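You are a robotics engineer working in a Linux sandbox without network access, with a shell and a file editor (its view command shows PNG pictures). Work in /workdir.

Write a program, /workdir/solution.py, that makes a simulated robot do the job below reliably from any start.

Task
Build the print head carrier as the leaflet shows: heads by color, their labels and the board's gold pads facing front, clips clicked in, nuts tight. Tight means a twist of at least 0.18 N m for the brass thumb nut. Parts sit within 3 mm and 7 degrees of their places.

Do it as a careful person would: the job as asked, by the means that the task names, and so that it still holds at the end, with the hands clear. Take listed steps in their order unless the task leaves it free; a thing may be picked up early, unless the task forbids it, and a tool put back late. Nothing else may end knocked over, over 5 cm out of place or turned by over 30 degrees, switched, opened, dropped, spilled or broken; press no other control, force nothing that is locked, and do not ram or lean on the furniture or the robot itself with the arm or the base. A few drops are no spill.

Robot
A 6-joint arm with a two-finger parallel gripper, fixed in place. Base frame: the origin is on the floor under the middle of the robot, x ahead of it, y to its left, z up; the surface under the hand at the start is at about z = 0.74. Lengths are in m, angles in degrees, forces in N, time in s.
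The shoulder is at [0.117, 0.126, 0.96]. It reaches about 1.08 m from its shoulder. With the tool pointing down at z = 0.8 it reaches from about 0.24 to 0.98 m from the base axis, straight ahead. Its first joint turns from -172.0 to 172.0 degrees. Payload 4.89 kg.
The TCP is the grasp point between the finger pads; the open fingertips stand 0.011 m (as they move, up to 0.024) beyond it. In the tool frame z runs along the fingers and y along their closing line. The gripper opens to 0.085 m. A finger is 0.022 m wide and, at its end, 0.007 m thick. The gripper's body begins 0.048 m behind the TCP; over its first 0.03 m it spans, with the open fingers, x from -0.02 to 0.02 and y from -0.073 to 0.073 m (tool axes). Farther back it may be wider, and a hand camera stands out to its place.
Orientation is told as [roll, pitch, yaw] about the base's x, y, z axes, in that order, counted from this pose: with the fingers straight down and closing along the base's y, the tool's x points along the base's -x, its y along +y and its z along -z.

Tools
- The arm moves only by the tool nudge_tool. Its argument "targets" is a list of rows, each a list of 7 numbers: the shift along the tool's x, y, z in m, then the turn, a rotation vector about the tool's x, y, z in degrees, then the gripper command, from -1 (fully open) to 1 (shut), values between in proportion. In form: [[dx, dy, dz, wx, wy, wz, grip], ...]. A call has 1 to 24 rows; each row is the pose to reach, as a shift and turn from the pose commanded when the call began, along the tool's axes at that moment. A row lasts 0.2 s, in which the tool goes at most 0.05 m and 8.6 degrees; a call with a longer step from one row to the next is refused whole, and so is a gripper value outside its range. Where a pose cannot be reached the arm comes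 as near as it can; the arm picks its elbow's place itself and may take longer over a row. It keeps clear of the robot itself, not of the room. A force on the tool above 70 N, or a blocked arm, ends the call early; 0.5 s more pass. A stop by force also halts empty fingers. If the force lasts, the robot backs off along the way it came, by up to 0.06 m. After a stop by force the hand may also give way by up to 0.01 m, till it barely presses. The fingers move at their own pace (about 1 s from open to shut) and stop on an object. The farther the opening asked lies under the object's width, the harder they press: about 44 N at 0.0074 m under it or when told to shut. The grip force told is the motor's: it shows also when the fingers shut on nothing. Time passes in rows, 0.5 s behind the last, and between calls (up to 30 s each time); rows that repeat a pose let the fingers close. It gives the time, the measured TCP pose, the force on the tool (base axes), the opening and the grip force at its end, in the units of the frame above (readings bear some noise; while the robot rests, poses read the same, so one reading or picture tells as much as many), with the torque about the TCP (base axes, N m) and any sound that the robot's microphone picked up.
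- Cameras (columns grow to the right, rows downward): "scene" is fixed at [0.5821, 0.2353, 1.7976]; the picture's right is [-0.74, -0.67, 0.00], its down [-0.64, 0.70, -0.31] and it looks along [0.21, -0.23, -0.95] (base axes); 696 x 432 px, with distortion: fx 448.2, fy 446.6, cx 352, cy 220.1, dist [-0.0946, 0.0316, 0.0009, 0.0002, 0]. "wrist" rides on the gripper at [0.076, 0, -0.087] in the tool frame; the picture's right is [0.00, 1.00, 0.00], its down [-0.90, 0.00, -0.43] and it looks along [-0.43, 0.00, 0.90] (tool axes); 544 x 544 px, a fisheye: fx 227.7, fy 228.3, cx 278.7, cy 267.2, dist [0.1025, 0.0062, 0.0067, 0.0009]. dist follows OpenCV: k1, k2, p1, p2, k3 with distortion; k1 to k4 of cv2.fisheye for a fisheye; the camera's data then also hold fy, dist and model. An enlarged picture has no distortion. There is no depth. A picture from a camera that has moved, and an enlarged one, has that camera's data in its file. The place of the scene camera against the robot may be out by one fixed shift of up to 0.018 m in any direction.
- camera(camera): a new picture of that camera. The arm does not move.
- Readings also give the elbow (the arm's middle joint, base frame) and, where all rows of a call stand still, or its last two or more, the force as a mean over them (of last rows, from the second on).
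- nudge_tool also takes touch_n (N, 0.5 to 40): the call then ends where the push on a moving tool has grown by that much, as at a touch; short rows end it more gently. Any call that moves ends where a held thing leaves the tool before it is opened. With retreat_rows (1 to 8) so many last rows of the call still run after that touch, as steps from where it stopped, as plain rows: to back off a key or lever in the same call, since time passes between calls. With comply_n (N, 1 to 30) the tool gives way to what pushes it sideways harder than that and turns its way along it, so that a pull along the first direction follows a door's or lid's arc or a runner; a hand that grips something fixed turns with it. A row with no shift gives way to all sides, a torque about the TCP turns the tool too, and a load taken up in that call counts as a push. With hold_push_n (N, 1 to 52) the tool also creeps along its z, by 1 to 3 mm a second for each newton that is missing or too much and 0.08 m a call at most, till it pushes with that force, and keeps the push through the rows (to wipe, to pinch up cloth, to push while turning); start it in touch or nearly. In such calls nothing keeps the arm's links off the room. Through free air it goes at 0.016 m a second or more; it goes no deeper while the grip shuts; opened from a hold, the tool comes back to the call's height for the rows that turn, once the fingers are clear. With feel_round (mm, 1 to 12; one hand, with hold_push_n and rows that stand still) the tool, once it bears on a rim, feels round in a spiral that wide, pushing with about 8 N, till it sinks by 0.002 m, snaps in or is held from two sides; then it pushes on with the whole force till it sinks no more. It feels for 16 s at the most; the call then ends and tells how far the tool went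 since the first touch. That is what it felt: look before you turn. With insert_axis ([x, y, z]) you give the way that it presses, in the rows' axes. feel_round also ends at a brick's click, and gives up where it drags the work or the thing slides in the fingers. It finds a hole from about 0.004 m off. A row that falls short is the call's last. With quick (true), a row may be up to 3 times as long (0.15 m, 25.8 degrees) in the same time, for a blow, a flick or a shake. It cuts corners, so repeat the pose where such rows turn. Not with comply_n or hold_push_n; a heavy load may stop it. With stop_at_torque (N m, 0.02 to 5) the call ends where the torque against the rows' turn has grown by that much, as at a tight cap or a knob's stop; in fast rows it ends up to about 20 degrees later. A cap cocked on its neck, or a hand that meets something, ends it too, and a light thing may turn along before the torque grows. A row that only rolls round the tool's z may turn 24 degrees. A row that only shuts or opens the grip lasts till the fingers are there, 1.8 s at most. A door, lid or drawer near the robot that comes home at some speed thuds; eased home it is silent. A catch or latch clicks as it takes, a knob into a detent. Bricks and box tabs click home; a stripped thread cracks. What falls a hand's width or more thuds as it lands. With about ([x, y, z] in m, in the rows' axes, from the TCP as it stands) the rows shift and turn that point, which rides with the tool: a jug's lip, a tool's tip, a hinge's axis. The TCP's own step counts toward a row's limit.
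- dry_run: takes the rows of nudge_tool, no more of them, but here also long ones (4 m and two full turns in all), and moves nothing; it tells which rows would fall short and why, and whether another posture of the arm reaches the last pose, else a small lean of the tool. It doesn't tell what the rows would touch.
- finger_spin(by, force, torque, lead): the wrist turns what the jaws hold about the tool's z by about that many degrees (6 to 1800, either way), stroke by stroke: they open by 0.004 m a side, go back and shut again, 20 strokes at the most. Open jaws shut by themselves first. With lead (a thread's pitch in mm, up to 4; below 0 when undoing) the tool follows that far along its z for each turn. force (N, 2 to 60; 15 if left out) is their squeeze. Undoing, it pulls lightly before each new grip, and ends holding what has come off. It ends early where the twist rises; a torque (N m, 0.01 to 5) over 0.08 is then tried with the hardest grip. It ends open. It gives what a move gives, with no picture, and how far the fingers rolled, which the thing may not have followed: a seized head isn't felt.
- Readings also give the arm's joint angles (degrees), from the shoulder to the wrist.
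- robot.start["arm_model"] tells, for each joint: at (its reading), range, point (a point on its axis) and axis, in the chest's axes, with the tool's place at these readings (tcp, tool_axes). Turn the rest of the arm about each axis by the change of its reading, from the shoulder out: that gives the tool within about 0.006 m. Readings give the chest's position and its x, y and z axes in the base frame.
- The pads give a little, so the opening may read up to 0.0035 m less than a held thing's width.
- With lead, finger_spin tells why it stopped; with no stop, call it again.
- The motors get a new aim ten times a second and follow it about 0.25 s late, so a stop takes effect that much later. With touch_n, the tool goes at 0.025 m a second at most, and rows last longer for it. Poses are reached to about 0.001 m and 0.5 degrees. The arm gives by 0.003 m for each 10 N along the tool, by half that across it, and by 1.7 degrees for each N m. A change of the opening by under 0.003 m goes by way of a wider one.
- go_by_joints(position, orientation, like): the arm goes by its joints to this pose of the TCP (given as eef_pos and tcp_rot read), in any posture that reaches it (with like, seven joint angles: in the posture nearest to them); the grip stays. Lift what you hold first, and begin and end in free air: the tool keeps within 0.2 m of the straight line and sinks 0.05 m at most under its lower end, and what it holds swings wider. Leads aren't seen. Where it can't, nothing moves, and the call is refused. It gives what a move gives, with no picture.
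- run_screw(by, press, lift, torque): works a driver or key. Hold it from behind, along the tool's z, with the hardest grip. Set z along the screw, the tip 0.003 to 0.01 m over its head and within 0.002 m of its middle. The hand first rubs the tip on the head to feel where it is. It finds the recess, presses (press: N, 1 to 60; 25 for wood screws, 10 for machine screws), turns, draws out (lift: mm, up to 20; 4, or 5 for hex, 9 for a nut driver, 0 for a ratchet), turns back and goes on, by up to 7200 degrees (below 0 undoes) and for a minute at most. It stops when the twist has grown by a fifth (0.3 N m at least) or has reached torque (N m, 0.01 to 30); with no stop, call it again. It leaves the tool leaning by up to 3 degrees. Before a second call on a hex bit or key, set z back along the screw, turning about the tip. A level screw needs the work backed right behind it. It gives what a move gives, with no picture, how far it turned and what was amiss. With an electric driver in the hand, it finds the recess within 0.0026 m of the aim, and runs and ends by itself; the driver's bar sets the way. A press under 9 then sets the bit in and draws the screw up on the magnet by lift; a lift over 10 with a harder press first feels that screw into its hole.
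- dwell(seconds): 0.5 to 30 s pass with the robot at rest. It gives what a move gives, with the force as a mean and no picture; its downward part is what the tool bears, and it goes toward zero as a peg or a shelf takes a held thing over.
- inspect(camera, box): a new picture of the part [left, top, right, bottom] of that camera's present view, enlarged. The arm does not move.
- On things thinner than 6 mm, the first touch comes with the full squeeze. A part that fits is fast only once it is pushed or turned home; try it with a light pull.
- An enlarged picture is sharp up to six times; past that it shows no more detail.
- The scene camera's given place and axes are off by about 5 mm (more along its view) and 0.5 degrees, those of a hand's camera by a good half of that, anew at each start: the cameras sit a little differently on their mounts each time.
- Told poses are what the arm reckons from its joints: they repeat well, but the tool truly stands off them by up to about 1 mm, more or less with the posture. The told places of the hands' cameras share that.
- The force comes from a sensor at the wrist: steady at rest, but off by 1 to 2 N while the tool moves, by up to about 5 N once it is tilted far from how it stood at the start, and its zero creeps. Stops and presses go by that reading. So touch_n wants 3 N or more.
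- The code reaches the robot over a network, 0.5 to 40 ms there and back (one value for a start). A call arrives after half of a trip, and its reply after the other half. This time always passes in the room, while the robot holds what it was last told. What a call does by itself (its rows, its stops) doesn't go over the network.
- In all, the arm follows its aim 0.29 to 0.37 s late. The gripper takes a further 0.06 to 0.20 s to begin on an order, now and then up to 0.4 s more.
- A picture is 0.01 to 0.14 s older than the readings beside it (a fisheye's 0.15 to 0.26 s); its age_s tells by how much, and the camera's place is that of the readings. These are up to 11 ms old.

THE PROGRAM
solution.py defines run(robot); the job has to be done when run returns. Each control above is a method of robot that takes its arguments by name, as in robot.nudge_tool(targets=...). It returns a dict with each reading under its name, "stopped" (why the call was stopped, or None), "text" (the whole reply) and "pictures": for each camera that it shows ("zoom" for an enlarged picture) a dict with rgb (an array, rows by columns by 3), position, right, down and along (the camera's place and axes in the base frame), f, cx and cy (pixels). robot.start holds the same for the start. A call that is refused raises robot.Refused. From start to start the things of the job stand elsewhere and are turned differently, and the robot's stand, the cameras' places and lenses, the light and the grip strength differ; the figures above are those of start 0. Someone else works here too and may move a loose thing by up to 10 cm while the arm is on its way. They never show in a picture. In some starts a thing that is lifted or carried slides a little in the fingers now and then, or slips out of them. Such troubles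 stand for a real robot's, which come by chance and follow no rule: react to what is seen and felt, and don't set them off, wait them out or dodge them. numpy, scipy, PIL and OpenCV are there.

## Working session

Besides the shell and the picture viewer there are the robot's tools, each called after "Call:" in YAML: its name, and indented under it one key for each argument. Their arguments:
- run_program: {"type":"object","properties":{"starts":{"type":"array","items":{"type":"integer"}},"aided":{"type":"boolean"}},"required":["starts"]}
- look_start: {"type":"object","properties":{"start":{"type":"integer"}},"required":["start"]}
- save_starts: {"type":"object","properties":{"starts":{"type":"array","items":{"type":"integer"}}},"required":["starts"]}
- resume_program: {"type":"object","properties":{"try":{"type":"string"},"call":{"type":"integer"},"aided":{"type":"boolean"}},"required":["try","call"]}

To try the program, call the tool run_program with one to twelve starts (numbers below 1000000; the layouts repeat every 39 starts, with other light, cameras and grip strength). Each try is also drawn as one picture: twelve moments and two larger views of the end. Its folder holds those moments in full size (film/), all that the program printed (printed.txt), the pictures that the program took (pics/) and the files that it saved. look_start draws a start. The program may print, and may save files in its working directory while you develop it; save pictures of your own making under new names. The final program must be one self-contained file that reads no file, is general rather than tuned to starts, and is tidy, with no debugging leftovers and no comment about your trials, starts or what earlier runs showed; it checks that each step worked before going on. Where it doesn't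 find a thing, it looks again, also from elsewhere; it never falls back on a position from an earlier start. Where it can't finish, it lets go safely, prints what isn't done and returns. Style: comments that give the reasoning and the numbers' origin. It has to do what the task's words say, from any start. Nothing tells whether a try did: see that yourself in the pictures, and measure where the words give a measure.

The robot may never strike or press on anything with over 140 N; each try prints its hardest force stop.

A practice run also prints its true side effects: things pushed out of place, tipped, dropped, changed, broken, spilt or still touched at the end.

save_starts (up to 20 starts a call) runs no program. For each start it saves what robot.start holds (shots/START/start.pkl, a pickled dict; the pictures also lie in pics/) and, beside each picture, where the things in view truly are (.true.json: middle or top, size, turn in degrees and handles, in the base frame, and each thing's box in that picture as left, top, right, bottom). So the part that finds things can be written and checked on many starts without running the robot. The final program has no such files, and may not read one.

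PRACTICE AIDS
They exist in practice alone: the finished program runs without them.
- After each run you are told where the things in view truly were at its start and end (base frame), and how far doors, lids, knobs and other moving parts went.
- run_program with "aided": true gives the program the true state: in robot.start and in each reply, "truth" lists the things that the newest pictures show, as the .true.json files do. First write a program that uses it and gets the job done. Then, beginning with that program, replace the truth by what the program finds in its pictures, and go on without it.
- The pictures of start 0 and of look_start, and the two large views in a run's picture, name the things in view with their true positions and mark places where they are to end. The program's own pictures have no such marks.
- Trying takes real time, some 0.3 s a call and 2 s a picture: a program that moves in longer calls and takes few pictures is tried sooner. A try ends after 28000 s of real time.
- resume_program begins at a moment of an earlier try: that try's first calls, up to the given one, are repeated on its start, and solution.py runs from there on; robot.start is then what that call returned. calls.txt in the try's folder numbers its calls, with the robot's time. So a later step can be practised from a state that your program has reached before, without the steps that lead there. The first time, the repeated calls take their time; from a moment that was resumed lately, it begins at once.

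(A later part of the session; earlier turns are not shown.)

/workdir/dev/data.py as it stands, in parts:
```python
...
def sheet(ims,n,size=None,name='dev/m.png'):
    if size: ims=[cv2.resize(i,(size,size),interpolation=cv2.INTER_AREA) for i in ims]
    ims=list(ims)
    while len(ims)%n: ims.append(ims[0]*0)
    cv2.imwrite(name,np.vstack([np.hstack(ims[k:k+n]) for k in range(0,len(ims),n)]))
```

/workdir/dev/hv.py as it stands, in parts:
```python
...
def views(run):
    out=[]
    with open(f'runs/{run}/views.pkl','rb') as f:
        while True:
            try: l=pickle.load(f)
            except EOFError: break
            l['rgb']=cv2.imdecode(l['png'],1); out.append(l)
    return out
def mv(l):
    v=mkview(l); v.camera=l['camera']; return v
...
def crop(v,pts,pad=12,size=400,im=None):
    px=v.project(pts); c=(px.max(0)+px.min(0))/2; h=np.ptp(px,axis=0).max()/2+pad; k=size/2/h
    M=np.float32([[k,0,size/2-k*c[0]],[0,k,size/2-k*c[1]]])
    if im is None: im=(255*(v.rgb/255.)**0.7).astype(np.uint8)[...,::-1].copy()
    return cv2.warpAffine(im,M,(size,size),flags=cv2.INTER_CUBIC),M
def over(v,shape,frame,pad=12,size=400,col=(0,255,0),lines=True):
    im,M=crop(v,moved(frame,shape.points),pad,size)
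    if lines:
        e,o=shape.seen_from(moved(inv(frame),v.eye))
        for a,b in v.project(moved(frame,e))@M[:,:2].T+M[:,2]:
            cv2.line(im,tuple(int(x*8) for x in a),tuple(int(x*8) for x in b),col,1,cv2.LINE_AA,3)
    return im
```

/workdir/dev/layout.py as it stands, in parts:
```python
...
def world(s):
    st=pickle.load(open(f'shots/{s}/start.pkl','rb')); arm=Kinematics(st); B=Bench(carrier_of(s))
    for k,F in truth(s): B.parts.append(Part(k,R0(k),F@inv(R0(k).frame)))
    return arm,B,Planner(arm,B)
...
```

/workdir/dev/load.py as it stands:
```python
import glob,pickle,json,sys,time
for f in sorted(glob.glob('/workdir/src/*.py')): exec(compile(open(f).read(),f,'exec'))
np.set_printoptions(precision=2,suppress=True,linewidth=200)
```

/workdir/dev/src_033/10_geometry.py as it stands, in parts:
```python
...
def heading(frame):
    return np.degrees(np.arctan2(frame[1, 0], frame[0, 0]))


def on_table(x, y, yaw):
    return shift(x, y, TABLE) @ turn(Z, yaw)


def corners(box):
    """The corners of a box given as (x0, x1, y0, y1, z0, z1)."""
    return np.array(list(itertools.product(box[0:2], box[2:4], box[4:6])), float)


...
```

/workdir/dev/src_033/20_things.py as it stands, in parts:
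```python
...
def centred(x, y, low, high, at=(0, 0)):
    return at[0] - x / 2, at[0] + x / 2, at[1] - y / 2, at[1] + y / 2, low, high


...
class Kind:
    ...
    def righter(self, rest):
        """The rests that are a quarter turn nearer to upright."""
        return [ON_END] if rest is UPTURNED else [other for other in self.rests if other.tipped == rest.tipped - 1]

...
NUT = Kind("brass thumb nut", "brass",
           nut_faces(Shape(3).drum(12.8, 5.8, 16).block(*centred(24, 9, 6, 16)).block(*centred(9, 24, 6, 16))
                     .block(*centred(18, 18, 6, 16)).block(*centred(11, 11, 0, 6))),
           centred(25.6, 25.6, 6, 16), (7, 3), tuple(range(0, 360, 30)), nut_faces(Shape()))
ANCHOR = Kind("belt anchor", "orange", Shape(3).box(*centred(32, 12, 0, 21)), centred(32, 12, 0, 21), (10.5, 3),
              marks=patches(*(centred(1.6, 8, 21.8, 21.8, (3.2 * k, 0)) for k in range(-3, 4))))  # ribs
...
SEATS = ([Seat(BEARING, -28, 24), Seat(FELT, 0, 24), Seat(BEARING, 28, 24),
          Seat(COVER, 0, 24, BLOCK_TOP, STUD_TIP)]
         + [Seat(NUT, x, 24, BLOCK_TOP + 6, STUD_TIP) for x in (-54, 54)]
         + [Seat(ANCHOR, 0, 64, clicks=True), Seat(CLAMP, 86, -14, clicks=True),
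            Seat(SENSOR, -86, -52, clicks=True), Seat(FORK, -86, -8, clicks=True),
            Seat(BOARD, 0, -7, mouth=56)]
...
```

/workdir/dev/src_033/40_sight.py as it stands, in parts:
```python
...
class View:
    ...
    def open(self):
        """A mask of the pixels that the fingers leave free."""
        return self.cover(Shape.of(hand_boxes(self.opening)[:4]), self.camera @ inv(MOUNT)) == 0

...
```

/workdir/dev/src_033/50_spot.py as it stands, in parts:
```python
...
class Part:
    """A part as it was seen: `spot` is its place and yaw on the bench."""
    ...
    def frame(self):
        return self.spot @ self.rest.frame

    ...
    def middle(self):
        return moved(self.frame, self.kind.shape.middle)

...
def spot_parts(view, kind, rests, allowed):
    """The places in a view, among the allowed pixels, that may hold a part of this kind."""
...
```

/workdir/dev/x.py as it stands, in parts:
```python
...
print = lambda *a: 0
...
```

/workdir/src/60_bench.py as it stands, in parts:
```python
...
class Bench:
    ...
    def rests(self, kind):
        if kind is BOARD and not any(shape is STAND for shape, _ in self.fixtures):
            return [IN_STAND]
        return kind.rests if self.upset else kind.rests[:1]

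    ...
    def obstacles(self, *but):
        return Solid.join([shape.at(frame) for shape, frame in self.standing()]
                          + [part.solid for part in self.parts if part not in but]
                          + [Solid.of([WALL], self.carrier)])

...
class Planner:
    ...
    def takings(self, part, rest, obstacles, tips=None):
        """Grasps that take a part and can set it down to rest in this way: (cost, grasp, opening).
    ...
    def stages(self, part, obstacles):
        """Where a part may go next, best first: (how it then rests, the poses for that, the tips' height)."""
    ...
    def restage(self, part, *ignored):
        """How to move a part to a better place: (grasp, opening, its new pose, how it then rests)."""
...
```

```bash
cd /workdir && cat dev/layout.py; cat dev/f4.py; cat dev/hv.py
```

```text
exec(open('dev/hv.py').read())
R0=lambda k: IN_STAND if k is BOARD else k.rests[0]
def carrier_of(s):
    import os
    if os.path.exists('dev/carriers.pkl'): return pickle.load(open('dev/carriers.pkl','rb'))[s]
    out={}
    for k in range(20):
        st=pickle.load(open(f'shots/{k}/start.pkl','rb')); pic=st['pictures']['scene']
        # locate the carrier in the scene picture by its grey plate: best of a 50 mm grid
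        R=np.c_[pic['right'],pic['down'],pic['along']]; P=np.array(pic['position'])*1000; im=pic['rgb'].astype(np.float32)
        best=[]
        for x in (709,759,809,859,909):
            for y in (-135,-85,-35,15,65,115,165,215):
                g=np.array([[x+a,y+b,750] for a in range(-75,76,10) for b in range(-105,106,10)],float)
                q=(g-P)@R; px=np.int32(pic['f']*q[:,:2]/q[:,2:]+[pic['cx'],pic['cy']]); px=np.clip(px,0,[im.shape[1]-1,im.shape[0]-1])
                c=im[px[:,1],px[:,0]]; best.append((np.mean(np.log((c[:,2]+10)/(c[:,0]+10))),x,y))
        out[k]=on_table(*max(best)[1:],-90)
    pickle.dump(out,open('dev/carriers.pkl','wb')); return out[s]
def world(s):
    st=pickle.load(open(f'shots/{s}/start.pkl','rb')); arm=Kinematics(st); B=Bench(carrier_of(s))
    for k,F in truth(s): B.parts.append(Part(k,R0(k),F@inv(R0(k).frame)))
    return arm,B,Planner(arm,B)
def lean_tilt(tool): return np.degrees(np.arcsin(tool[2,0])).round(),np.degrees(np.arcsin(tool[2,1])).round()
def play(P,B,out,seats=SEATS):
    for seat in seats:
        for n in range(6):
            part=min((p for p in B.parts if p.kind is seat.kind),key=lambda p:norm(p.middle-P.arm.base))
            d=P.direct(part,seat)
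            if d:
                lt=lean_tilt(part.frame@d[0].taking)
                if lt[1]: out.append(f'{seat.kind.name} tilt {lt}')
                B.parts.remove(part); B.fitted.append(seat)
                if seat.kind is BOARD: B.fixtures.append((STAND,part.frame))
                break
            m=P.restage(part)
            if not m:
                nb=P.blocker(part,seat); out.append(f'{seat.kind.name} blocked by {nb and nb.kind.name}'); part=nb; m=nb and P.restage(nb)
                if not m: out.append('FAIL'); return
            out.append(f'{part.kind.name.split()[-1]}>{lean_tilt(part.frame@m[0].taking)}' + (f' t{part.rest.tipped}{m[3].tipped} {lean_tilt(m[2]@m[0].holding)} c{m[0].cost:.0f}' if part.rest.tipped else ''))
            B.parts.remove(part); B.parts.append(Part(part.kind,m[3],m[2]@inv(m[3].frame)))
            if part.kind in (LATCH,COVER) and B.parts[-1].raised: B.parts[-1]=Part(part.kind,part.kind.rests[part.rest.tipped-1],on_table(*m[2][:2,3],heading(m[2]))); out[-1]+=' rolled'
        else: out.append('LOOP'); return
import glob,re,sys,numpy as np
n=0
for d in sorted(sum((glob.glob('runs/'+a) for a in sys.argv[1:]),[])):
    try: T=open(d+'/dbg.txt').read()
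    except: continue
    if 'def _ins' in open(d+'/solution.py').read() or 'latch bar' not in ''.join(l for l in T.split('\n') if '=====' in l): 
        if 'def _ins' in open(d+'/solution.py').read(): continue
    m=re.search(r'carrier \[ ?([-\d.]+) +([-\d.]+) ?\]',T)
    if not m: continue
    n+=1; cx,cy=map(float,m.groups()); L=T.split('\n')
    for i,l in enumerate(L):
        if ' LOST ' in l:
            p=np.array(list(map(float,re.search(r'\[(.*?)\]',l).group(1).split())))
            prev=[x for x in L[max(0,i-6):i] if 'pic' in x or 'seat' in x or 'down' in x]
            print(d[5:],l.split('LOST')[1].split('[')[0],np.round([cy-p[1],p[0]-cx,p[2]-740]),'after',prev[-1][5:30] if prev else '')
print(n,'runs')
exec(open('dev/data.py').read())
def dbg(*a): pass
def views(run):
    out=[]
    with open(f'runs/{run}/views.pkl','rb') as f:
        while True:
            try: l=pickle.load(f)
            except EOFError: break
            l['rgb']=cv2.imdecode(l['png'],1); out.append(l)
    return out
def mv(l):
    v=mkview(l); v.camera=l['camera']; return v
CAL=pickle.load(open('dev/cal14.pkl','rb'))
def mv14(run,l):
    v=mkview(l,CAL[run][1]); return v
def crop(v,pts,pad=12,size=400,im=None):
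    px=v.project(pts); c=(px.max(0)+px.min(0))/2; h=np.ptp(px,axis=0).max()/2+pad; k=size/2/h
    M=np.float32([[k,0,size/2-k*c[0]],[0,k,size/2-k*c[1]]])
    if im is None: im=(255*(v.rgb/255.)**0.7).astype(np.uint8)[...,::-1].copy()
    return cv2.warpAffine(im,M,(size,size),flags=cv2.INTER_CUBIC),M
def over(v,shape,frame,pad=12,size=400,col=(0,255,0),lines=True):
    im,M=crop(v,moved(frame,shape.points),pad,size)
    if lines:
        e,o=shape.seen_from(moved(inv(frame),v.eye))
        for a,b in v.project(moved(frame,e))@M[:,:2].T+M[:,2]:
            cv2.line(im,tuple(int(x*8) for x in a),tuple(int(x*8) for x in b),col,1,cv2.LINE_AA,3)
    return im
```

```bash
cd /workdir && cat src/30_arm.py; grep -n "" runs/034_start205/dbg.txt | sed -n '/belt anchor 857/,$p' | cut -c1-220 | head -70
```

```text
# ---------------------------------------------------------------------------
# The arm and its hand
# ---------------------------------------------------------------------------

DOWN = pose(np.diag([-1.0, 1.0, -1.0]))  # the tool at roll = pitch = yaw = 0
FULL_OPENING = 85.0
# The hand camera's nominal place and axes (right, down, along) in the tool frame.
MOUNT = pose(np.array([Y, unit(np.array([-0.9027, 0, -0.4303])),
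                       unit(np.array([-0.4303, 0, 0.9027]))]).T, (76.4, 0, -86.2))


def tool_pose(place, yaw, lean=0.0):
    """The tool at this place; a lean above 0 swings the fingers away from the camera's side."""
    return shift(place) @ turn(Z, yaw) @ turn(Y, -lean) @ DOWN


def fingertip(opening):
    """How far the fingertips stand beyond the TCP: they move on an arc (from side views)."""
    return np.interp(opening, [0, 21, 34, 55, 70, 85], [24.5, 24.2, 23.3, 20.5, 16.7, 11.0])


def hand_boxes(opening):
    """The hand in the tool frame (from side views): pads first, then links, body, camera, plug."""
    y, tip = opening / 2, fingertip(opening)
    finger = [(-11, 11, y, y + 7.3, tip - 37.5, tip),
              (-8, 8, y + 7, y + 14, tip - 43, tip - 7),
              (-15, 15, y, min(y + 37, 76), tip - 55, tip - 41),
              (-19, 19, y / 2, min(y + 49, 76), tip - 72, tip - 55),
              (-20, 20, 0, min(y + 63, 76), tip - 115, tip - 72)]
    return ([(a, b, s * c, s * d, e, f) for a, b, c, d, e, f in finger for s in (1, -1)]
            + [(-40, 40, -40, 40, -190, -86), (60, 102, -16, 16, -130, -80),
               (-56, -30, -16, 16, -140, -80)])


class Kinematics:
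    """Closed-form kinematics of the arm in its elbow-up posture, sized from arm_model."""

    def __init__(self, start):
        model = start["arm_model"]
        point, axis = 1000 * np.array(model["point"]), np.array(model["axis"])
        self.base = 1000 * np.array(start["chest position"]) + point[0]
        self.upper = norm(np.cross(point[3] - point[1], axis[1]))
        self.fore = norm(np.cross(point[4] - point[3], axis[1]))
        self.aside = (point[5] - point[0]) @ axis[1]
        self.link = abs((point[6] - point[5]) @ axis[5])
        self.tool = (1000 * np.array(model["tcp"]) - point[5]) @ axis[6]
        self.roll_limit = model["range"][6][1] - 3

    def wrist(self, place, way):
        """For a TCP and tool axis: the last joints' crossing, the arm plane's normal, axis 5."""
        cross = place - self.tool * way
        x, y, _ = cross - self.base
        swing = np.arctan2(y, x) - np.arcsin(min(1.0, self.aside / np.hypot(x, y)))
        normal = np.array([-np.sin(swing), np.cos(swing), 0])
        return cross, normal, unit(np.cross(way, normal))

    def roll(self, tool):
        """The last joint's angle."""
        way = tool[:3, 2]
        fifth = self.wrist(tool[:3, 3], way)[2]
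        return np.degrees(np.arctan2(tool[:3, 1] @ fifth, tool[:3, 1] @ np.cross(fifth, way)))

    def span(self, tool):
        """How far the upper arm and the forearm have to reach; 0 near the wrist's singularity."""
        cross, normal, fifth = self.wrist(tool[:3, 3], tool[:3, 2])
        return norm(cross - self.link * fifth - self.aside * normal - self.base) * (abs(tool[:3, 2] @ normal) < 0.85)

    def spare(self, tool):
        """How much reach is left at this pose; below 0 the arm can't take it."""
        if abs(self.roll(tool)) > self.roll_limit:
            return -100.0
        span = self.span(tool)
        return min(self.upper + self.fore - span, span - 190)  # the elbow's stop is at a span of 120

    def links(self, tool):
        """The wrist's housings (about 90 mm across) and the forearm's end, as boxes."""
        way = tool[:3, 2]
        cross, normal, fifth = self.wrist(tool[:3, 3], way)
        second = pose(np.c_[fifth, np.cross(way, fifth), way], cross)
        first = pose(np.c_[fifth, normal, np.cross(fifth, normal)], cross - self.link * fifth)
        return Solid.join([Solid.of([(-55, 60, -45, 45, -45, 55)], second),
                           Solid.of([(-45, 45, -190, 60, -45, 45)], first)])

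    def coordinates(self, tool):
        """Place, yaw and lean; the yaw is counted so that going by it never passes the roll's stop."""
        _, _, z, w = Rotation.from_matrix((tool @ DOWN)[:3, :3]).as_quat()
        x, y, _ = tool[:3, 3] - self.base
        yaw, bearing = np.degrees([2 * np.arctan2(z, w), np.arctan2(y, x)])
        yaw += 360 * round((bearing - self.roll(tool) - yaw) / 360)
        return np.r_[tool[:3, 3], yaw, untwist(turn(Z, -yaw) @ tool @ DOWN)[3:5]]

    def between(self, a, b, step, swing=8.0):
        """Poses from a to b on a straight line; a part in a leaning grasp stays upright on it."""
        first = self.coordinates(a)
        change = self.coordinates(b) - first
        count = int(max(norm(change[:3]) / step, (abs(change[3]) + norm(change[4:])) / swing)) + 1
        return [shift(c[:3]) @ turn(Z, c[3]) @ twist([0, 0, 0, *c[4:], 0]) @ DOWN
                for c in first + np.outer(np.arange(1, count + 1) / count, change)]


class Hand:
    """Drives the arm to poses in the base frame; nudge_tool itself only takes relative rows."""

    def __init__(self, robot):
        self.robot, self.arm = robot, Kinematics(robot.start)
        self.reply, self.grip = robot.start, FULL_OPENING
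        self.bias = np.zeros(3)  # from the pose readings to the frame of the camera's told places
        self.heard = ""
        self.aim = self.measured

    @property
    def measured(self):
        axes = Rotation.from_euler("xyz", self.reply["tcp_rot"], degrees=True).as_matrix()
        return pose(axes, 1000 * np.array(self.reply["eef_pos"]) + self.bias) @ DOWN

    @property
    def opening(self):
        return 1000 * self.reply["opening"]

    @property
    def force(self):
        return np.array(self.reply["contact_force"])

    def note(self, reply, poses=()):
        """Takes in a reply. Rows count from the aim, which a stop or a short row resets."""
        self.reply, stopped = reply, reply["stopped"]
        self.heard += reply.get("heard") or ""
        measured = self.measured
        if len(poses) and stopped and "on the row's line" in stopped:
            way = [a @ twist(s * untwist(inv(a) @ b)) for a, b in zip([self.aim, *poses], poses)
                   for s in np.linspace(0, 1, 11)]
            self.aim = min(way, key=lambda p: norm(p[:3, 3] - measured[:3, 3]))
        elif stopped or not len(poses):
            self.aim = measured
        elif norm(self.force) > 4:  # the arm gives under load, so its pose says little of the aim
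            self.aim = poses[-1]
        else:
            distance, angle = apart(poses[-1], measured)
            # Poses are reached to about 0.3 mm; a blend is better than either aim or reading.
            share = 1 if distance > 2 or angle > 1 else 0.4
            self.aim = poses[-1] @ twist(share * untwist(inv(poses[-1]) @ measured))
        return reply

    def rows(self, poses, grip=None, **options):
        """Runs through the poses in one call, a row each; tells whether the arm got to the last."""
        self.grip = self.grip if grip is None else grip
        command = float(np.clip(1 - 2 * self.grip / FULL_OPENING, -1, 1))
        targets = [[*map(float, untwist(inv(self.aim) @ p) / [1000, 1000, 1000, 1, 1, 1]), command]
                   for p in poses]
        reply = self.note(self.robot.nudge_tool(targets=targets, **options), poses)
        return not reply["stopped"] and "out of reach" not in reply["text"]

    def go(self, *stations, step=42.0, grip=None, **options):
        """Goes on straight lines through the stations; a repeated last row lets the arm settle."""
        poses = [self.aim]
        for station in stations:
            poses += self.arm.between(poses[-1], station, step)
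        calls = [poses[k:k + 20] for k in range(1, len(poses), 20)]  # each under half a turn
        return all(self.rows(part + part[-1:], grip, **options) for part in calls)

        return self.rows([self.aim] * 2, opening)


158:1614 ===== belt anchor 857.10
159:1617  pic 64 look belt anchor
160:1640 examine belt anchor [[0.74 0 [ 0.49 0.58 -0.5 -179.74 0. ]]]
161:1640 oriented [[0 0.74 0.29] [2 0.67 0.00]]
162:1641 direct 5.86 46.00
163:1652 gripped 32.00 31.90 26.50 [ 0.36 0.09 0.12 0.1 -0. -0.02] [ 0.1 -0.5 1.9]
164:1653 bias [ 0.2 -0.11 0.25] [ 0.32 -0.08 -0.08]
165:1653  pic 65 A
166:1653 in hand A [-0.33 -0.15 -0.07 0.07 0.11 -0.11] 0.85
167:1666 LOST belt anchor [874.92 102.62 891.22] 
168:1669 SETBACK the belt anchor slipped out of the fingers
169:1672  pic 66 round
170:1690  pic 67 round
171:1704  pic 68 round
172:1723  pic 69 round
173:1741 fallen [944.92 128.62 746. ] 0.68 [942.12 125.78 746.77] 0.20
174:1751 fallen [936.92 120.62 770. ] 0.67 [942.09 125.76 746.92] -0.23
175:1760 fallen [832.92 140.62 786. ] 0.30 [832.58 138.62 801.36] -0.31
176:1760 look round belt anchor 0.68 True 1 0.98 [ 0.12 -0.22 0.77 0.38 90. ]
177:1774  pic 70 round
178:1789  pic 71 round
179:1800  pic 72 round
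180:1814  pic 73 round
181:1843 fallen [944.12 127.78 746. ] 0.64 [942.17 126.18 746.91] -0.06
182:1848 fallen [944.12 123.78 774. ] 0.62 [942.26 125.87 747.36] -0.25
183:1853 fallen [840.12 87.78 790. ] 0.50 [843.07 88.71 808.52] -0.24
184:1853 look round belt anchor 0.64 True 1 1.00 [ 0.17 0.18 0.91 1.15 90. ]
185:1856 restage 1.82 35.00 [639.66 130. 746. ] 1 1 [-0.07 0.06 -1. ]
186:1878 gripped 21.00 22.00 26.80 [-0.15 -0.04 -0.17 0.1 -0.12 -0.05] [ 0. -0.6 1.4]
187:1896 set down [ 0.17 0.47 -2.65 0.3 0. 0.09] [0.4 0.3 1.6] stopped in row 4: the force on the tool changed by as much as was asked; the commanded pose now lies on the row's line, as far along as the tool got
188:1902  pic 74 look belt anchor
189:1913 examine belt anchor [[0.66 1 [ 0.08 0.44 0. -0.21 90. ]]]
190:1913 oriented [[1 0.66 0.10] [1 0.66 0.00]]
191:1920 bias [ 0.63 -0.43 -0.11] [ 0.33 -0.09 -0.08]
192:1920  pic 75 look belt anchor
193:1928 examine belt anchor [[0.74 1 [ 0.44 0.35 0. -0.1 90. ]]]
194:1928 oriented [[1 0.74 0.00] [1 0.74 0.38]]
195:1940  pic 76 look belt anchor
196:1945 examine belt anchor [[0.78 1 [ 0.27 -0.1 0. -0.01 90. ]]]
197:1946 oriented [[1 0.76 0.10] [1 0.76 0.00]]
198:1951  pic 77 look belt anchor
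199:1959 examine belt anchor [[0.60 1 [ 0.19 0.38 0. -0.22 90. ]]]
200:1959 oriented [[1 0.60 0.00] [1 0.60 0.27]]
201:1962 restage 1.82 35.00 [639.66 130. 746. ] 1 1 [ 0. 0. -1.]
202:1975 gripped 21.00 22.00 27.20 [ 0.42 0.13 -0.62 -0.1 0.1 -0.12] [-0.1 -1. 1.3]
203:1977  pic 78 A
204:1977 in hand A [-0.29 -0.22 0.01 0.01 0.12 -0.01] 0.86
205:1993 set down [ 0.43 0.22 0.11 -0.09 0.02 0.19] [ 0.9 -0.5 1.9] stopped in row 8: the force on the tool changed by as much as was asked; the commanded pose now lies on the row's line, as far along as the tool got
206:1999  pic 79 look belt anchor
207:2004 examine belt anchor []
208:2019  pic 80 look belt anchor
209:2026 examine belt anchor []
210:2042  pic 81 round
211:2060  pic 82 round
212:2075 bias [ 0.54 0.06 -0.04] [ 0.32 -0.09 -0.07]
213:2075  pic 83 round
214:2086  pic 84 round
215:2095 look round belt anchor 0.70 True 1 0.95 [ -1.3 -2.47 2.63 -179.7 90. ]
216:2097 restage 3.03 35.00 [639.66 130. 746. ] 1 1 [ 0.04 0.32 -0.95]
217:2113 gripped 21.00 0.00 21.70 [ 0.11 0.71 -3.02 -0.14 0.29 0.21] [ 0.5 -0.7 2. ]
218:2116 SETBACK the fingers missed the belt anchor
219:2119  pic 85 look belt anchor
220:2125 examine belt anchor [[0.72 1 [ -0.2 0.51 0. -179.71 90. ]]]
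221:2125 oriented [[1 0.72 0.00] [1 0.72 0.00]]
222:2131  pic 86 look belt anchor
223:2139 examine belt anchor [[0.69 1 [ 0.4 0.25 0. -179.92 90. ]]]
224:2139 oriented [[1 0.44 0.14] [1 0.30 0.00]]
225:2144  pic 87 look belt anchor
226:2153 examine belt anchor []
227:2177  pic 88 look belt anchor
```

```bash
cd /workdir && cat dev/n4.py; cat > dev/g1.py <<'E'
exec(open('dev/layout.py').read())
import time
for s,kind,ri,xy,fitted in ((10,ANCHOR,1,(639.66,130),[0,1,2]),(2,NUT,-1,(628,-235),[3,4])):
    arm,B,P=world(s); print('carrier',B.carrier[:2,3], 'base', arm.base)
    for i in fitted:
        B.parts.remove(next(p for p in B.parts if p.kind is SEATS[i].kind)); B.fitted.append(SEATS[i])
    B.parts.remove(next(p for p in B.parts if p.kind is kind))
    print([(p.kind.name.split()[-1],p.middle[:2].round()) for p in B.parts])
    for rest in kind.rests[1:]:
      for yaw in (0,90,180,270):
        part=Part(kind,rest,on_table(*xy,yaw)); obs=B.obstacles()
        t=time.time()
        row=[]
        for r in kind.righter(rest):
            tk=list(P.takings(part,r,obs)); row.append((r.tipped,len(tk)))
        m=P.restage(part)
        print(kind.name,rest.tipped,rest.frame[2,:3].round(),yaw,row,m and (m[2][:2,3].round(),m[3].tipped),[ (r.tipped,len(f)) for r,f,_ in P.stages(part,obs)],round(time.time()-t,1))
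E
python3 dev/g1.py
```

```text
# Monte Carlo: a toppled part somewhere on its way; can it be righted and fitted?
exec(open('dev/layout.py').read())
rng=np.random.default_rng(int(sys.argv[1])); res={}
for s in range(int(sys.argv[1])%2,20,2):
  for i in eval(sys.argv[2]):
    arm,B,P=world(s); seat=SEATS[i]; kind=seat.kind
    if len(kind.rests)<2: continue
    for done in SEATS[:i]:
        p=next(p for p in B.parts if p.kind is done.kind); B.parts.remove(p); B.fitted.append(done)
        if done.kind is BOARD: B.fixtures.append((STAND,p.frame))
    b0=next(p for p in B.parts if p.kind is kind); B.parts.remove(b0)
    others=[p for p in B.parts if p.kind is kind]
    for _ in range(99):
        u=rng.uniform(); xy=(1-u)*b0.middle[:2]+u*moved(B.carrier,[0,-130,0])[:2]+rng.normal(0,50,2)
        part=Part(kind,kind.rests[rng.integers(1,len(kind.rests))],on_table(*xy,rng.uniform(0,360)))
        if part.solid.gap(B.obstacles())>0: break
    for o in others: o.kind=Kind.__new__(Kind); o.kind.__dict__.update(kind.__dict__)
    B.parts.append(part); out=[]; g=part.solid.gap(B.obstacles(part)); t0=time.time(); play(P,B,out,[seat])
    ok=seat in B.fitted
    if not ok or len(out)>part.rest.tipped: print(s,kind.name,'t',part.rest.tipped,'gap %.0f'%g,'r %.0f'%norm((part.middle-arm.base)[:2]),'OK' if ok else 'FAILED',re.sub(r'np.float64|[()]','',str(out))[:230] if (re:=__import__('re')) else '',round(time.time()-t0),flush=True)
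    res.setdefault(ok,[]).append(1)
print({k:len(v) for k,v in res.items()})
carrier [809. 115.] base [ 60.1   0.  960. ]
[('cover', array([783., 536.])), ('board', array([848., 306.])), ('nut', array([647., 439.])), ('nut', array([844., 484.])), ('fork', array([788., -46.])), ('sensor', array([737., -43.])), ('clamp', array([ 719., -246.])), ('head', array([660.,  23.])), ('head', array([ 833., -135.])), ('head', array([ 725., -100.])), ('head', array([ 626., -251.])), ('bar', array([ 868., -371.]))]
belt anchor 1 [0. 1. 0.] 0 [(0, 0)] (array([640., 130.]), 1) [(1, 27)] 3.6
belt anchor 1 [0. 1. 0.] 90 [(0, 0)] (array([640., 130.]), 1) [(1, 27)] 5.2
belt anchor 1 [0. 1. 0.] 180 [(0, 6)] (array([629., 130.]), 0) [(0, 32), (1, 27)] 2.2
belt anchor 1 [0. 1. 0.] 270 [(0, 2)] (array([629., 130.]), 0) [(0, 32), (1, 27)] 2.1
belt anchor 1 [-1.  0.  0.] 0 [(0, 0)] (array([629., 140.]), 1) [(1, 29)] 5.5
belt anchor 1 [-1.  0.  0.] 90 [(0, 24)] (array([629., 130.]), 0) [(0, 32), (1, 29)] 3.4
belt anchor 1 [-1.  0.  0.] 180 [(0, 9)] (array([629., 130.]), 0) [(0, 32), (1, 29)] 3.1
belt anchor 1 [-1.  0.  0.] 270 [(0, 2)] (array([629., 130.]), 0) [(0, 32), (1, 29)] 2.9
belt anchor 2 [ 0.  0. -1.] 0 [(1, 0), (1, 21)] (array([629., 140.]), 1) [(1, 29), (2, 31)] 8.6
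belt anchor 2 [ 0.  0. -1.] 90 [(1, 0), (1, 4)] (array([629., 140.]), 1) [(1, 29), (2, 31)] 8.6
belt anchor 2 [ 0.  0. -1.] 180 [(1, 6), (1, 0)] (array([594., 175.]), 1) [(1, 27), (2, 31)] 6.9
belt anchor 2 [ 0.  0. -1.] 270 [(1, 2), (1, 56)] (array([594., 175.]), 1) [(1, 27), (1, 29), (2, 31)] 9.3
carrier [809.  65.] base [ 59.9  -0.1 959.9]
[('bearing', array([959., -84.])), ('bearing', array([970., 304.])), ('felt', array([936., 367.])), ('board', array([853., 283.])), ('fork', array([677., -76.])), ('sensor', array([ 750., -367.])), ('clamp', array([916., -76.])), ('anchor', array([ 607., -164.])), ('head', array([ 738., -103.])), ('head', array([ 769., -197.])), ('head', array([ 849., -129.])), ('head', array([ 749., -259.])), ('bar', array([634., 124.]))]
brass thumb nut 1 [0. 1. 0.] 0 [(0, 0)] (array([ 637., -235.]), 1) [(1, 24)] 6.1
brass thumb nut 1 [0. 1. 0.] 90 [(0, 0)] (array([ 637., -235.]), 1) [(1, 24)] 5.9
brass thumb nut 1 [0. 1. 0.] 180 [(0, 21)] (array([ 629., -235.]), 0) [(0, 32), (1, 24)] 3.6
brass thumb nut 1 [0. 1. 0.] 270 [(0, 21)] (array([ 629., -235.]), 0) [(0, 32), (1, 24)] 3.7
brass thumb nut 2 [ 0.  0. -1.] 0 [(1, 0)] (array([ 629., -235.]), 2) [(2, 24)] 8.2
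brass thumb nut 2 [ 0.  0. -1.] 90 [(1, 0)] (array([ 629., -235.]), 2) [(2, 24)] 8.1
brass thumb nut 2 [ 0.  0. -1.] 180 [(1, 6)] (array([ 594., -227.]), 1) [(1, 24), (2, 24)] 9.3
brass thumb nut 2 [ 0.  0. -1.] 270 [(1, 6)] (array([ 594., -227.]), 1) [(1, 24), (2, 24)] 8.6
```

```bash
cd /workdir && cat dev/data.py | head -40; cat > dev/g2.py <<'E'
exec(open('dev/hv.py').read())
L=views('034_start205')
print(len(L))
ims=[]
for i in (64,74,75,76,77,79,80,85,86,87):
    l=L[i]; v=mv(l)
    c=np.array([640,130,746.]) if i>64 else None
    if c is None:
        ps=spot_parts(v,ANCHOR,ANCHOR.rests[:1],v.open); p=max(ps,key=lambda p:p.merit); c=p.middle
    ims.append(crop(v,c+corners(centred(44,44,-6,6)),4,360)[0])
cv2.imwrite('dev/m.png',np.vstack([np.hstack(ims[:5]),np.hstack(ims[5:])]))
E
python3 dev/g2.py
```

```text
exec(open('dev/load.py').read())
KINDS={s.kind.name:s.kind for s in SEATS}
def mkview(l,E=np.eye(4)):
    t=l['told'];v=View(dict(rgb=l['rgb'],f=l['f'],cx=l['c'][0],cy=l['c'][1],right=t[:3,0],down=t[:3,1],along=t[:3,2],position=t[:3,3]/1000),l['tool'],l.get('opening',85));v.camera=v.told@E;return v
def truth(s):
    th={}
    for c in('scene','wrist'):
        for t in json.load(open(f'shots/{s%39}/pics/000_{c}.true.json'))['things']: th[(t['name'],tuple(t['centre']))]=t
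    return [(KINDS[t['name']],shift(t['centre'][0]*1000,t['centre'][1]*1000,t['foot_top_z'][0]*1000)@turn(Z,t['yaw'])) for t in th.values()]
def draw(view,shape,frame,col=(0,255,0),im=None):
    if im is None: im=(255*(view.rgb/255.)**0.7).astype(np.uint8)[...,::-1].copy()
    e,o=shape.seen_from(moved(inv(frame),view.eye))
    for a,b in view.project(moved(frame,e)):
        cv2.line(im,tuple(int(x) for x in np.clip(a,-999,2000)*8),tuple(int(x) for x in np.clip(b,-999,2000)*8),col,1,cv2.LINE_AA,3)
    return im
def sheet(ims,n,size=None,name='dev/m.png'):
    if size: ims=[cv2.resize(i,(size,size),interpolation=cv2.INTER_AREA) for i in ims]
    ims=list(ims)
    while len(ims)%n: ims.append(ims[0]*0)
    cv2.imwrite(name,np.vstack([np.hstack(ims[k:k+n]) for k in range(0,len(ims),n)]))
89
```

View /workdir/dev/m.png

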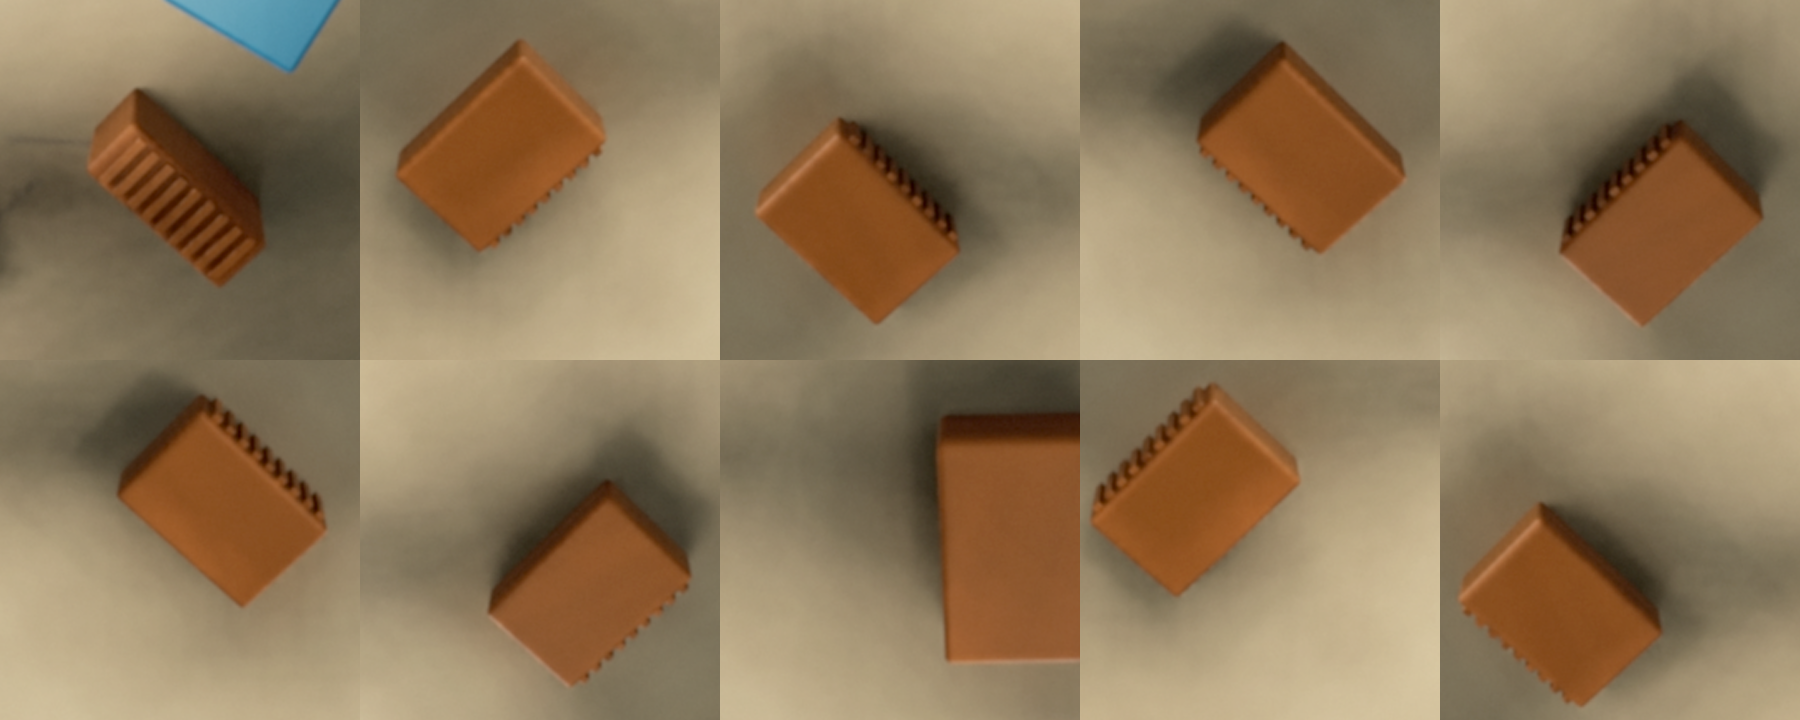

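```bash
cd /workdir && cat src/40_sight.py | sed -n 60,177p; sed -n '/^class Shape/,/^class Solid/p' src/10_geometry.py; cat > dev/g2.py <<'E'
exec(open('dev/hv.py').read())
L=views('034_start205')
ims=[]
for i in (64,74,75,76,77,79,80,85,86,87):
    l=L[i]; v=mv(l)
    ps=spot_parts(v,ANCHOR,ANCHOR.rests,v.open); p=max(ps,key=lambda p:p.merit)
    print(i,round(p.merit,2),p.rest.tipped,p.middle.round(1),round(heading(p.spot)))
    ims.append(over(v,p.rest.shape,p.frame,4,360))
sheet(ims,5)
E
python3 dev/g2.py
```

```text
        """A mask of the pixels that the fingers leave free."""
        return self.cover(Shape.of(hand_boxes(self.opening)[:4]), self.camera @ inv(MOUNT)) == 0

    @cached_property
    def tints(self):
        """Per pixel, log red/green, log green/blue and log brightness, less the bench's nearby.

        Taken against the bench, they hardly depend on the lamp, the camera or the arm's shadow.
        """
        red, green, blue = cv2.split(np.log(cv2.GaussianBlur(self.rgb + np.float32(12), (0, 0), 0.8)))
        raw = np.dstack([red - green, green - blue, (red + green + blue) / 3])
        small = raw[::4, ::4]
        even = norm(small - cv2.blur(small, (5, 5))) < 0.04
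        tan = even & (small[..., 0] > -0.06) & (small[..., 0] < 0.35) & (abs(small[..., 1] - 0.3) < 0.22)
        usual = np.median(small[tan] if tan.any() else small.reshape(-1, 3), axis=0)
        bench = np.float32(even & (abs(small - usual) < [0.05, 0.12, 0.9]).all(-1))
        # The felt has nearly the bench's colour, so patches of its size don't count as bench.
        width = 2 * int(3 * self.table_scale) + 1
        bench = cv2.morphologyEx(bench, cv2.MORPH_OPEN, np.ones((width, width), np.uint8))[..., None]
        sums = np.dstack([small * bench, bench])
        sums = cv2.GaussianBlur(sums, (0, 0), 3) + 0.03 * cv2.GaussianBlur(sums, (0, 0), 12)
        sums += 1e-4 * np.append(usual, 1).astype(np.float32)
        return raw - cv2.resize(sums[..., :3] / sums[..., 3:], raw.shape[1::-1])

    def slopes(self, ends, reach):
        """The contrast across pieces of edge (two pixels each), up to `reach` pixels aside.

        Colours are averaged along the piece first, which brings faint edges out of the grain.
        """
        along = ends[:, 1] - ends[:, 0]
        normal = unit(np.c_[-along[:, 1], along[:, 0]])
        offsets = np.arange(-np.ceil(reach) - 2, np.ceil(reach) + 2.1, 0.5)
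        grid = (ends[:, 0, None, None] + np.linspace(0, 1, 8)[:, None, None] * along[:, None, None]
                + offsets[:, None] * normal[:, None, None]).astype(np.float32)
        colours = cv2.remap(self.tone, grid.reshape(len(ends), -1, 2), None, cv2.INTER_LINEAR,
                            borderMode=cv2.BORDER_REPLICATE).reshape(len(ends), 8, -1, 3).mean(1)
        return offsets, normal, 2 * norm(gaussian_filter1d(colours, 1.0, axis=1, order=1))

    def edges(self, ends, reach):
        """For each piece, the likeliest edge's pixel, the piece's normal and a weight up to 1."""
        offsets, normal, slope = self.slopes(ends, reach)
        peak = (slope >= np.roll(slope, 1, 1)) & (slope > np.roll(slope, -1, 1))
        # Beyond a clear contrast, nearness counts for more than strength.
        merit = (peak * np.minimum(slope, 12 + 0.1 * slope) * np.exp(-(offsets / reach) ** 2)
                 * (abs(offsets) <= reach))
        best, rows = np.clip(merit.argmax(1), 1, len(offsets) - 2), np.arange(len(ends))
        before, at, after = (slope[rows, best + k] for k in (-1, 0, 1))
        found = offsets[best] + 0.25 * (before - after) / np.minimum(before - 2 * at + after, -1e-6)
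        weight = (merit.max(1) > 0) * np.clip((at - 2) / 8, 0, 1)  # the grain's slope is about 2
        return ends.mean(1) + found[:, None] * normal, normal, weight

    def slide(self, shape, frame, reach):
        """The level shift, up to about `reach` mm, that lays a shape best on edges, and how well."""
        middle = moved(frame, shape.middle)
        ends = self.project(moved(frame, shape.seen_from(moved(inv(frame), self.eye))[0]))
        ends, reach = ends[self.inside(ends).all(1)], reach * self.scale(middle)
        if not len(ends):
            return np.zeros(3), 0.0
        offsets, normal, slope = self.slopes(ends, reach)
        slope = gaussian_filter1d(np.minimum(slope, 12), 2.0, axis=1)
        steps = np.array(list(itertools.product(np.linspace(-reach, reach, 41), repeat=2)))
        steps = steps[norm(steps) <= reach]
        merit = slope[np.arange(len(ends)), np.int32(2 * (steps @ normal.T - offsets[0]) + 0.5)].mean(1)
        return self.on_plane(self.project(middle) + steps[merit.argmax()], middle[2]) - middle, merit.max()


def fit(shape, views, place, spread, reaches, blockers=None, inner=0.4, start=0.0):
    """Fits a shape to the edges in the views, by Gauss-Newton steps with ever shorter reach.

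    place(values, k) gives the shape's pose in the frame of camera k; the values are expected
    within `spread` of 0. blockers[k] is what stands in the way, in that camera's frame.
    Edges inside the outline count by `inner`. Gives the values and the support: the share of
    the outline that lies on an edge, half of it counted in the direction where that share is
    least, so that a bar's long sides can't vouch for its ends.
    """
    spread = np.array(spread, float)
    values, support = np.zeros(len(spread)) + start, 0.0
    for reach in reaches:
        pieces = []
        for k, view in enumerate(views):
            frame = place(values, k)
            ends, outline = shape.seen_from(inv(frame)[:3, 3])
            seen = moved(frame, ends)
            pixels = view.pixels(seen)
            keep = view.inside(pixels).all(1) & (norm(pixels[:, 1] - pixels[:, 0]) > 1)
            if blockers:
                keep &= ~blockers[k].hides(np.zeros(3), seen.mean(1), -0.3)
            if keep.sum() < 4:
                continue
            middle, scale = ends[keep].mean(1), view.focal / seen[keep, :, 2].mean()
            found, normal, weight = view.edges(pixels[keep], max(1.5, reach * scale))
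            per_mm = max(scale, 2.0)  # coarser pictures can't place an edge any better

            def miss(trial):
                return ((view.pixels(moved(place(trial, k), middle)) - found) * normal).sum(1)

            now = miss(values)
            slope = np.array([miss(values + 0.01 * e) - now for e in np.eye(len(values))]).T / 0.01
            pieces.append((slope / per_mm, now / per_mm, weight, outline[keep], normal))
        if not pieces:
            return values, 0.0
        slope, miss_mm, weight, outline, normal = map(np.concatenate, zip(*pieces))
        step = np.zeros(len(values))
        for _ in range(6):  # Cauchy weights drop wrong matches; a good one is off by 0.25 mm
            left = miss_mm + slope @ step
            trust = (weight * np.where(outline, 1, inner) / 0.25 ** 2
                     / (1 + (left / (0.35 * reach)) ** 2))
            step = -np.linalg.solve((slope.T * trust) @ slope + np.diag(spread ** -2),
                                    (slope.T * trust) @ miss_mm + values / spread ** 2)
        values = values + step
        hit = (abs(miss_mm + slope @ step) < 0.4) * np.minimum(2 * weight, 1)
        angles = np.radians(range(0, 180, 15))
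        facing = (normal[outline] @ [np.cos(angles), np.sin(angles)]) ** 2
        shares = hit[outline] @ facing / np.maximum(facing.sum(0), 2)
        support = (shares.min() + hit[outline].sum() / max(outline.sum(), 8)) / 2
    return values, support


class Shape:
    """A rigid thing: boxes that take up room, and short pieces of edge that show in pictures."""

    def __init__(self, piece=4.0):
        self.piece, self.boxes, self.rows = piece, [], []

    @staticmethod
    def of(boxes):
        shape = Shape()
        shape.boxes = list(boxes)
        return shape.done()

    def line(self, a, b, face, other=None, radius=0.0):
        """An edge between two faces with these normals, or a marking on one face."""
        a, b = np.array(a, float), np.array(b, float)
        trim = min(radius + 0.7, norm(b - a) / 4) / norm(b - a)  # corners blur: leave them out
        cuts = np.linspace(trim, 1 - trim, 1 + max(1, round(norm(b - a) / self.piece)))
        for s, t in zip(cuts, cuts[1:]):
            self.rows.append(np.r_[a + s * (b - a), a + t * (b - a), face,
                                   face if other is None else other, radius])
        return self

    def ring(self, points, face):
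        for a, b in zip(points, np.roll(points, -1, 0)):
            self.line(a, b, face)
        return self

    def circle(self, middle, axis, radius, rim=False):
        """A hole's mouth or, with `rim`, the end of a cylinder."""
        across = np.roll(axis, 1)
        angles = np.linspace(0, 2 * np.pi, 25 if rim else 11)
        out = np.outer(np.cos(angles), across) + np.outer(np.sin(angles), np.cross(axis, across))
        ends = middle + out * radius / np.cos(angles[1] / 2) ** (2 / 3)  # chords straddle the arc
        for k in range(len(angles) - 1):
            side = unit(out[k] + out[k + 1]) if rim else axis
            self.rows.append(np.r_[ends[k], ends[k + 1], axis, side, 0])
        return self

    def drum(self, radius, low, high):
        """An upright cylinder."""
        out = [turn(Z, angle)[:3, 0] for angle in np.arange(0, 360, 15)]
        for a, b in zip(out, np.roll(out, 1, 0)):
            self.line(*(radius * unit(a + b) + z * Z for z in (low, high)), a, b)
        return self.circle(low * Z, -Z, radius, rim=True).circle(high * Z, Z, radius, rim=True)

    def block(self, *box):
        self.boxes.append(box)
        return self

    def box(self, *box, radius=0.6, foot=True):
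        """A box with rounded edges; without `foot` its lower edges don't show."""
        limits = np.sort(np.reshape(box, (3, 2)), axis=1)
        for along, (s, t) in itertools.product(range(3), itertools.product((0, 1), repeat=2)):
            i, j = (along + 1) % 3, (along + 2) % 3
            ends = np.zeros((2, 3))
            ends[:, along], ends[:, i], ends[:, j] = limits[along], limits[i, s], limits[j, t]
            if foot or ends[:, 2].max() > limits[2, 0]:
                self.line(*ends, np.eye(3)[i] * (2 * s - 1), np.eye(3)[j] * (2 * t - 1), radius)
        return self.block(*limits.ravel())

    def done(self):
        self.rows, self.solid = np.array(self.rows), Solid.of(self.boxes)
        self.points = np.concatenate([corners(box) for box in self.boxes])
        self.low, self.high = self.points.min(0), self.points.max(0)
        self.size, self.middle = self.high - self.low, (self.high + self.low) / 2
        return self

    def at(self, frame):
        return Solid.of(self.boxes, frame)

    @cached_property
    def skin(self):
        """Points all over the surface, about the middle, and their normals times their areas."""
        rows = []
        for (k, box), axis, side in itertools.product(enumerate(self.boxes), range(3), (0, 1)):
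            limits, normal = np.reshape(box, (3, 2)), np.eye(3)[axis] * (2 * side - 1)
            cuts = [np.linspace(a, b, 2 * int(np.clip((b - a) / 4, 1, 8)) + 1)[1::2] for a, b in limits]
            cuts[axis] = [limits[axis, side]]
            face = np.array(list(itertools.product(*cuts)))
            area = np.prod(np.delete(np.ptp(limits, axis=1), axis)) / len(face)
            buried = self.solid.holds(face + 0.1 * normal) | Solid.of(self.boxes[:k]).holds(face, 0.1)
            rows += [(point - self.middle, area * normal) for point in face[~buried]]
        return np.swapaxes(rows, 0, 1)

    def seen_from(self, eye):
        """The ends of the edge pieces that face the eye, and which of them are outline.

        A rounded edge shows as outline where the line of sight grazes it, else at its middle.
        """
        ends, first, second, radius = np.split(self.rows, [6, 9, 12], axis=1)
        ends = ends.reshape(-1, 2, 3)
        sight = unit(eye - ends.mean(1))
        facing = np.c_[(sight * first).sum(1), (sight * second).sum(1)]
        outline = (facing.max(1) > 0) & (facing.min(1) <= 0)
        graze = unit(np.cross(ends[:, 1] - ends[:, 0], sight))
        graze *= np.sign((graze * (first + second)).sum(1))[:, None]
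        out = np.where(outline[:, None], graze, unit(first + second))
        smooth = abs((first * second).sum(1) - 0.95) < 0.04  # a drum's side shows only as outline
        shown = (outline | (facing.max(1) > 0.05) & ~smooth) & ~self.solid.hides(eye, ends.mean(1))
        ends = ends + (radius * (out - first - second))[:, None]
        return ends[shown], outline[shown]


64 0.74 0 [ 773.5 -149.4  750.5] 76
74 0.66 1 [629.1 130.4 746. ] -90
75 0.74 1 [629.4 130.4 746. ] -90
76 0.78 1 [629.3 129.9 746. ] -90
77 0.6 1 [629.2 130.4 746. ] -90
79 0.29 1 [628.1 129.  746. ] -90
80 0.48 1 [628.9 128.8 746. ] 90
85 0.72 1 [623.8 129.5 746. ] -89
86 0.69 1 [624.4 129.3 746. ] -89
87 0.54 1 [624.7 129.3 746. ] -89
```

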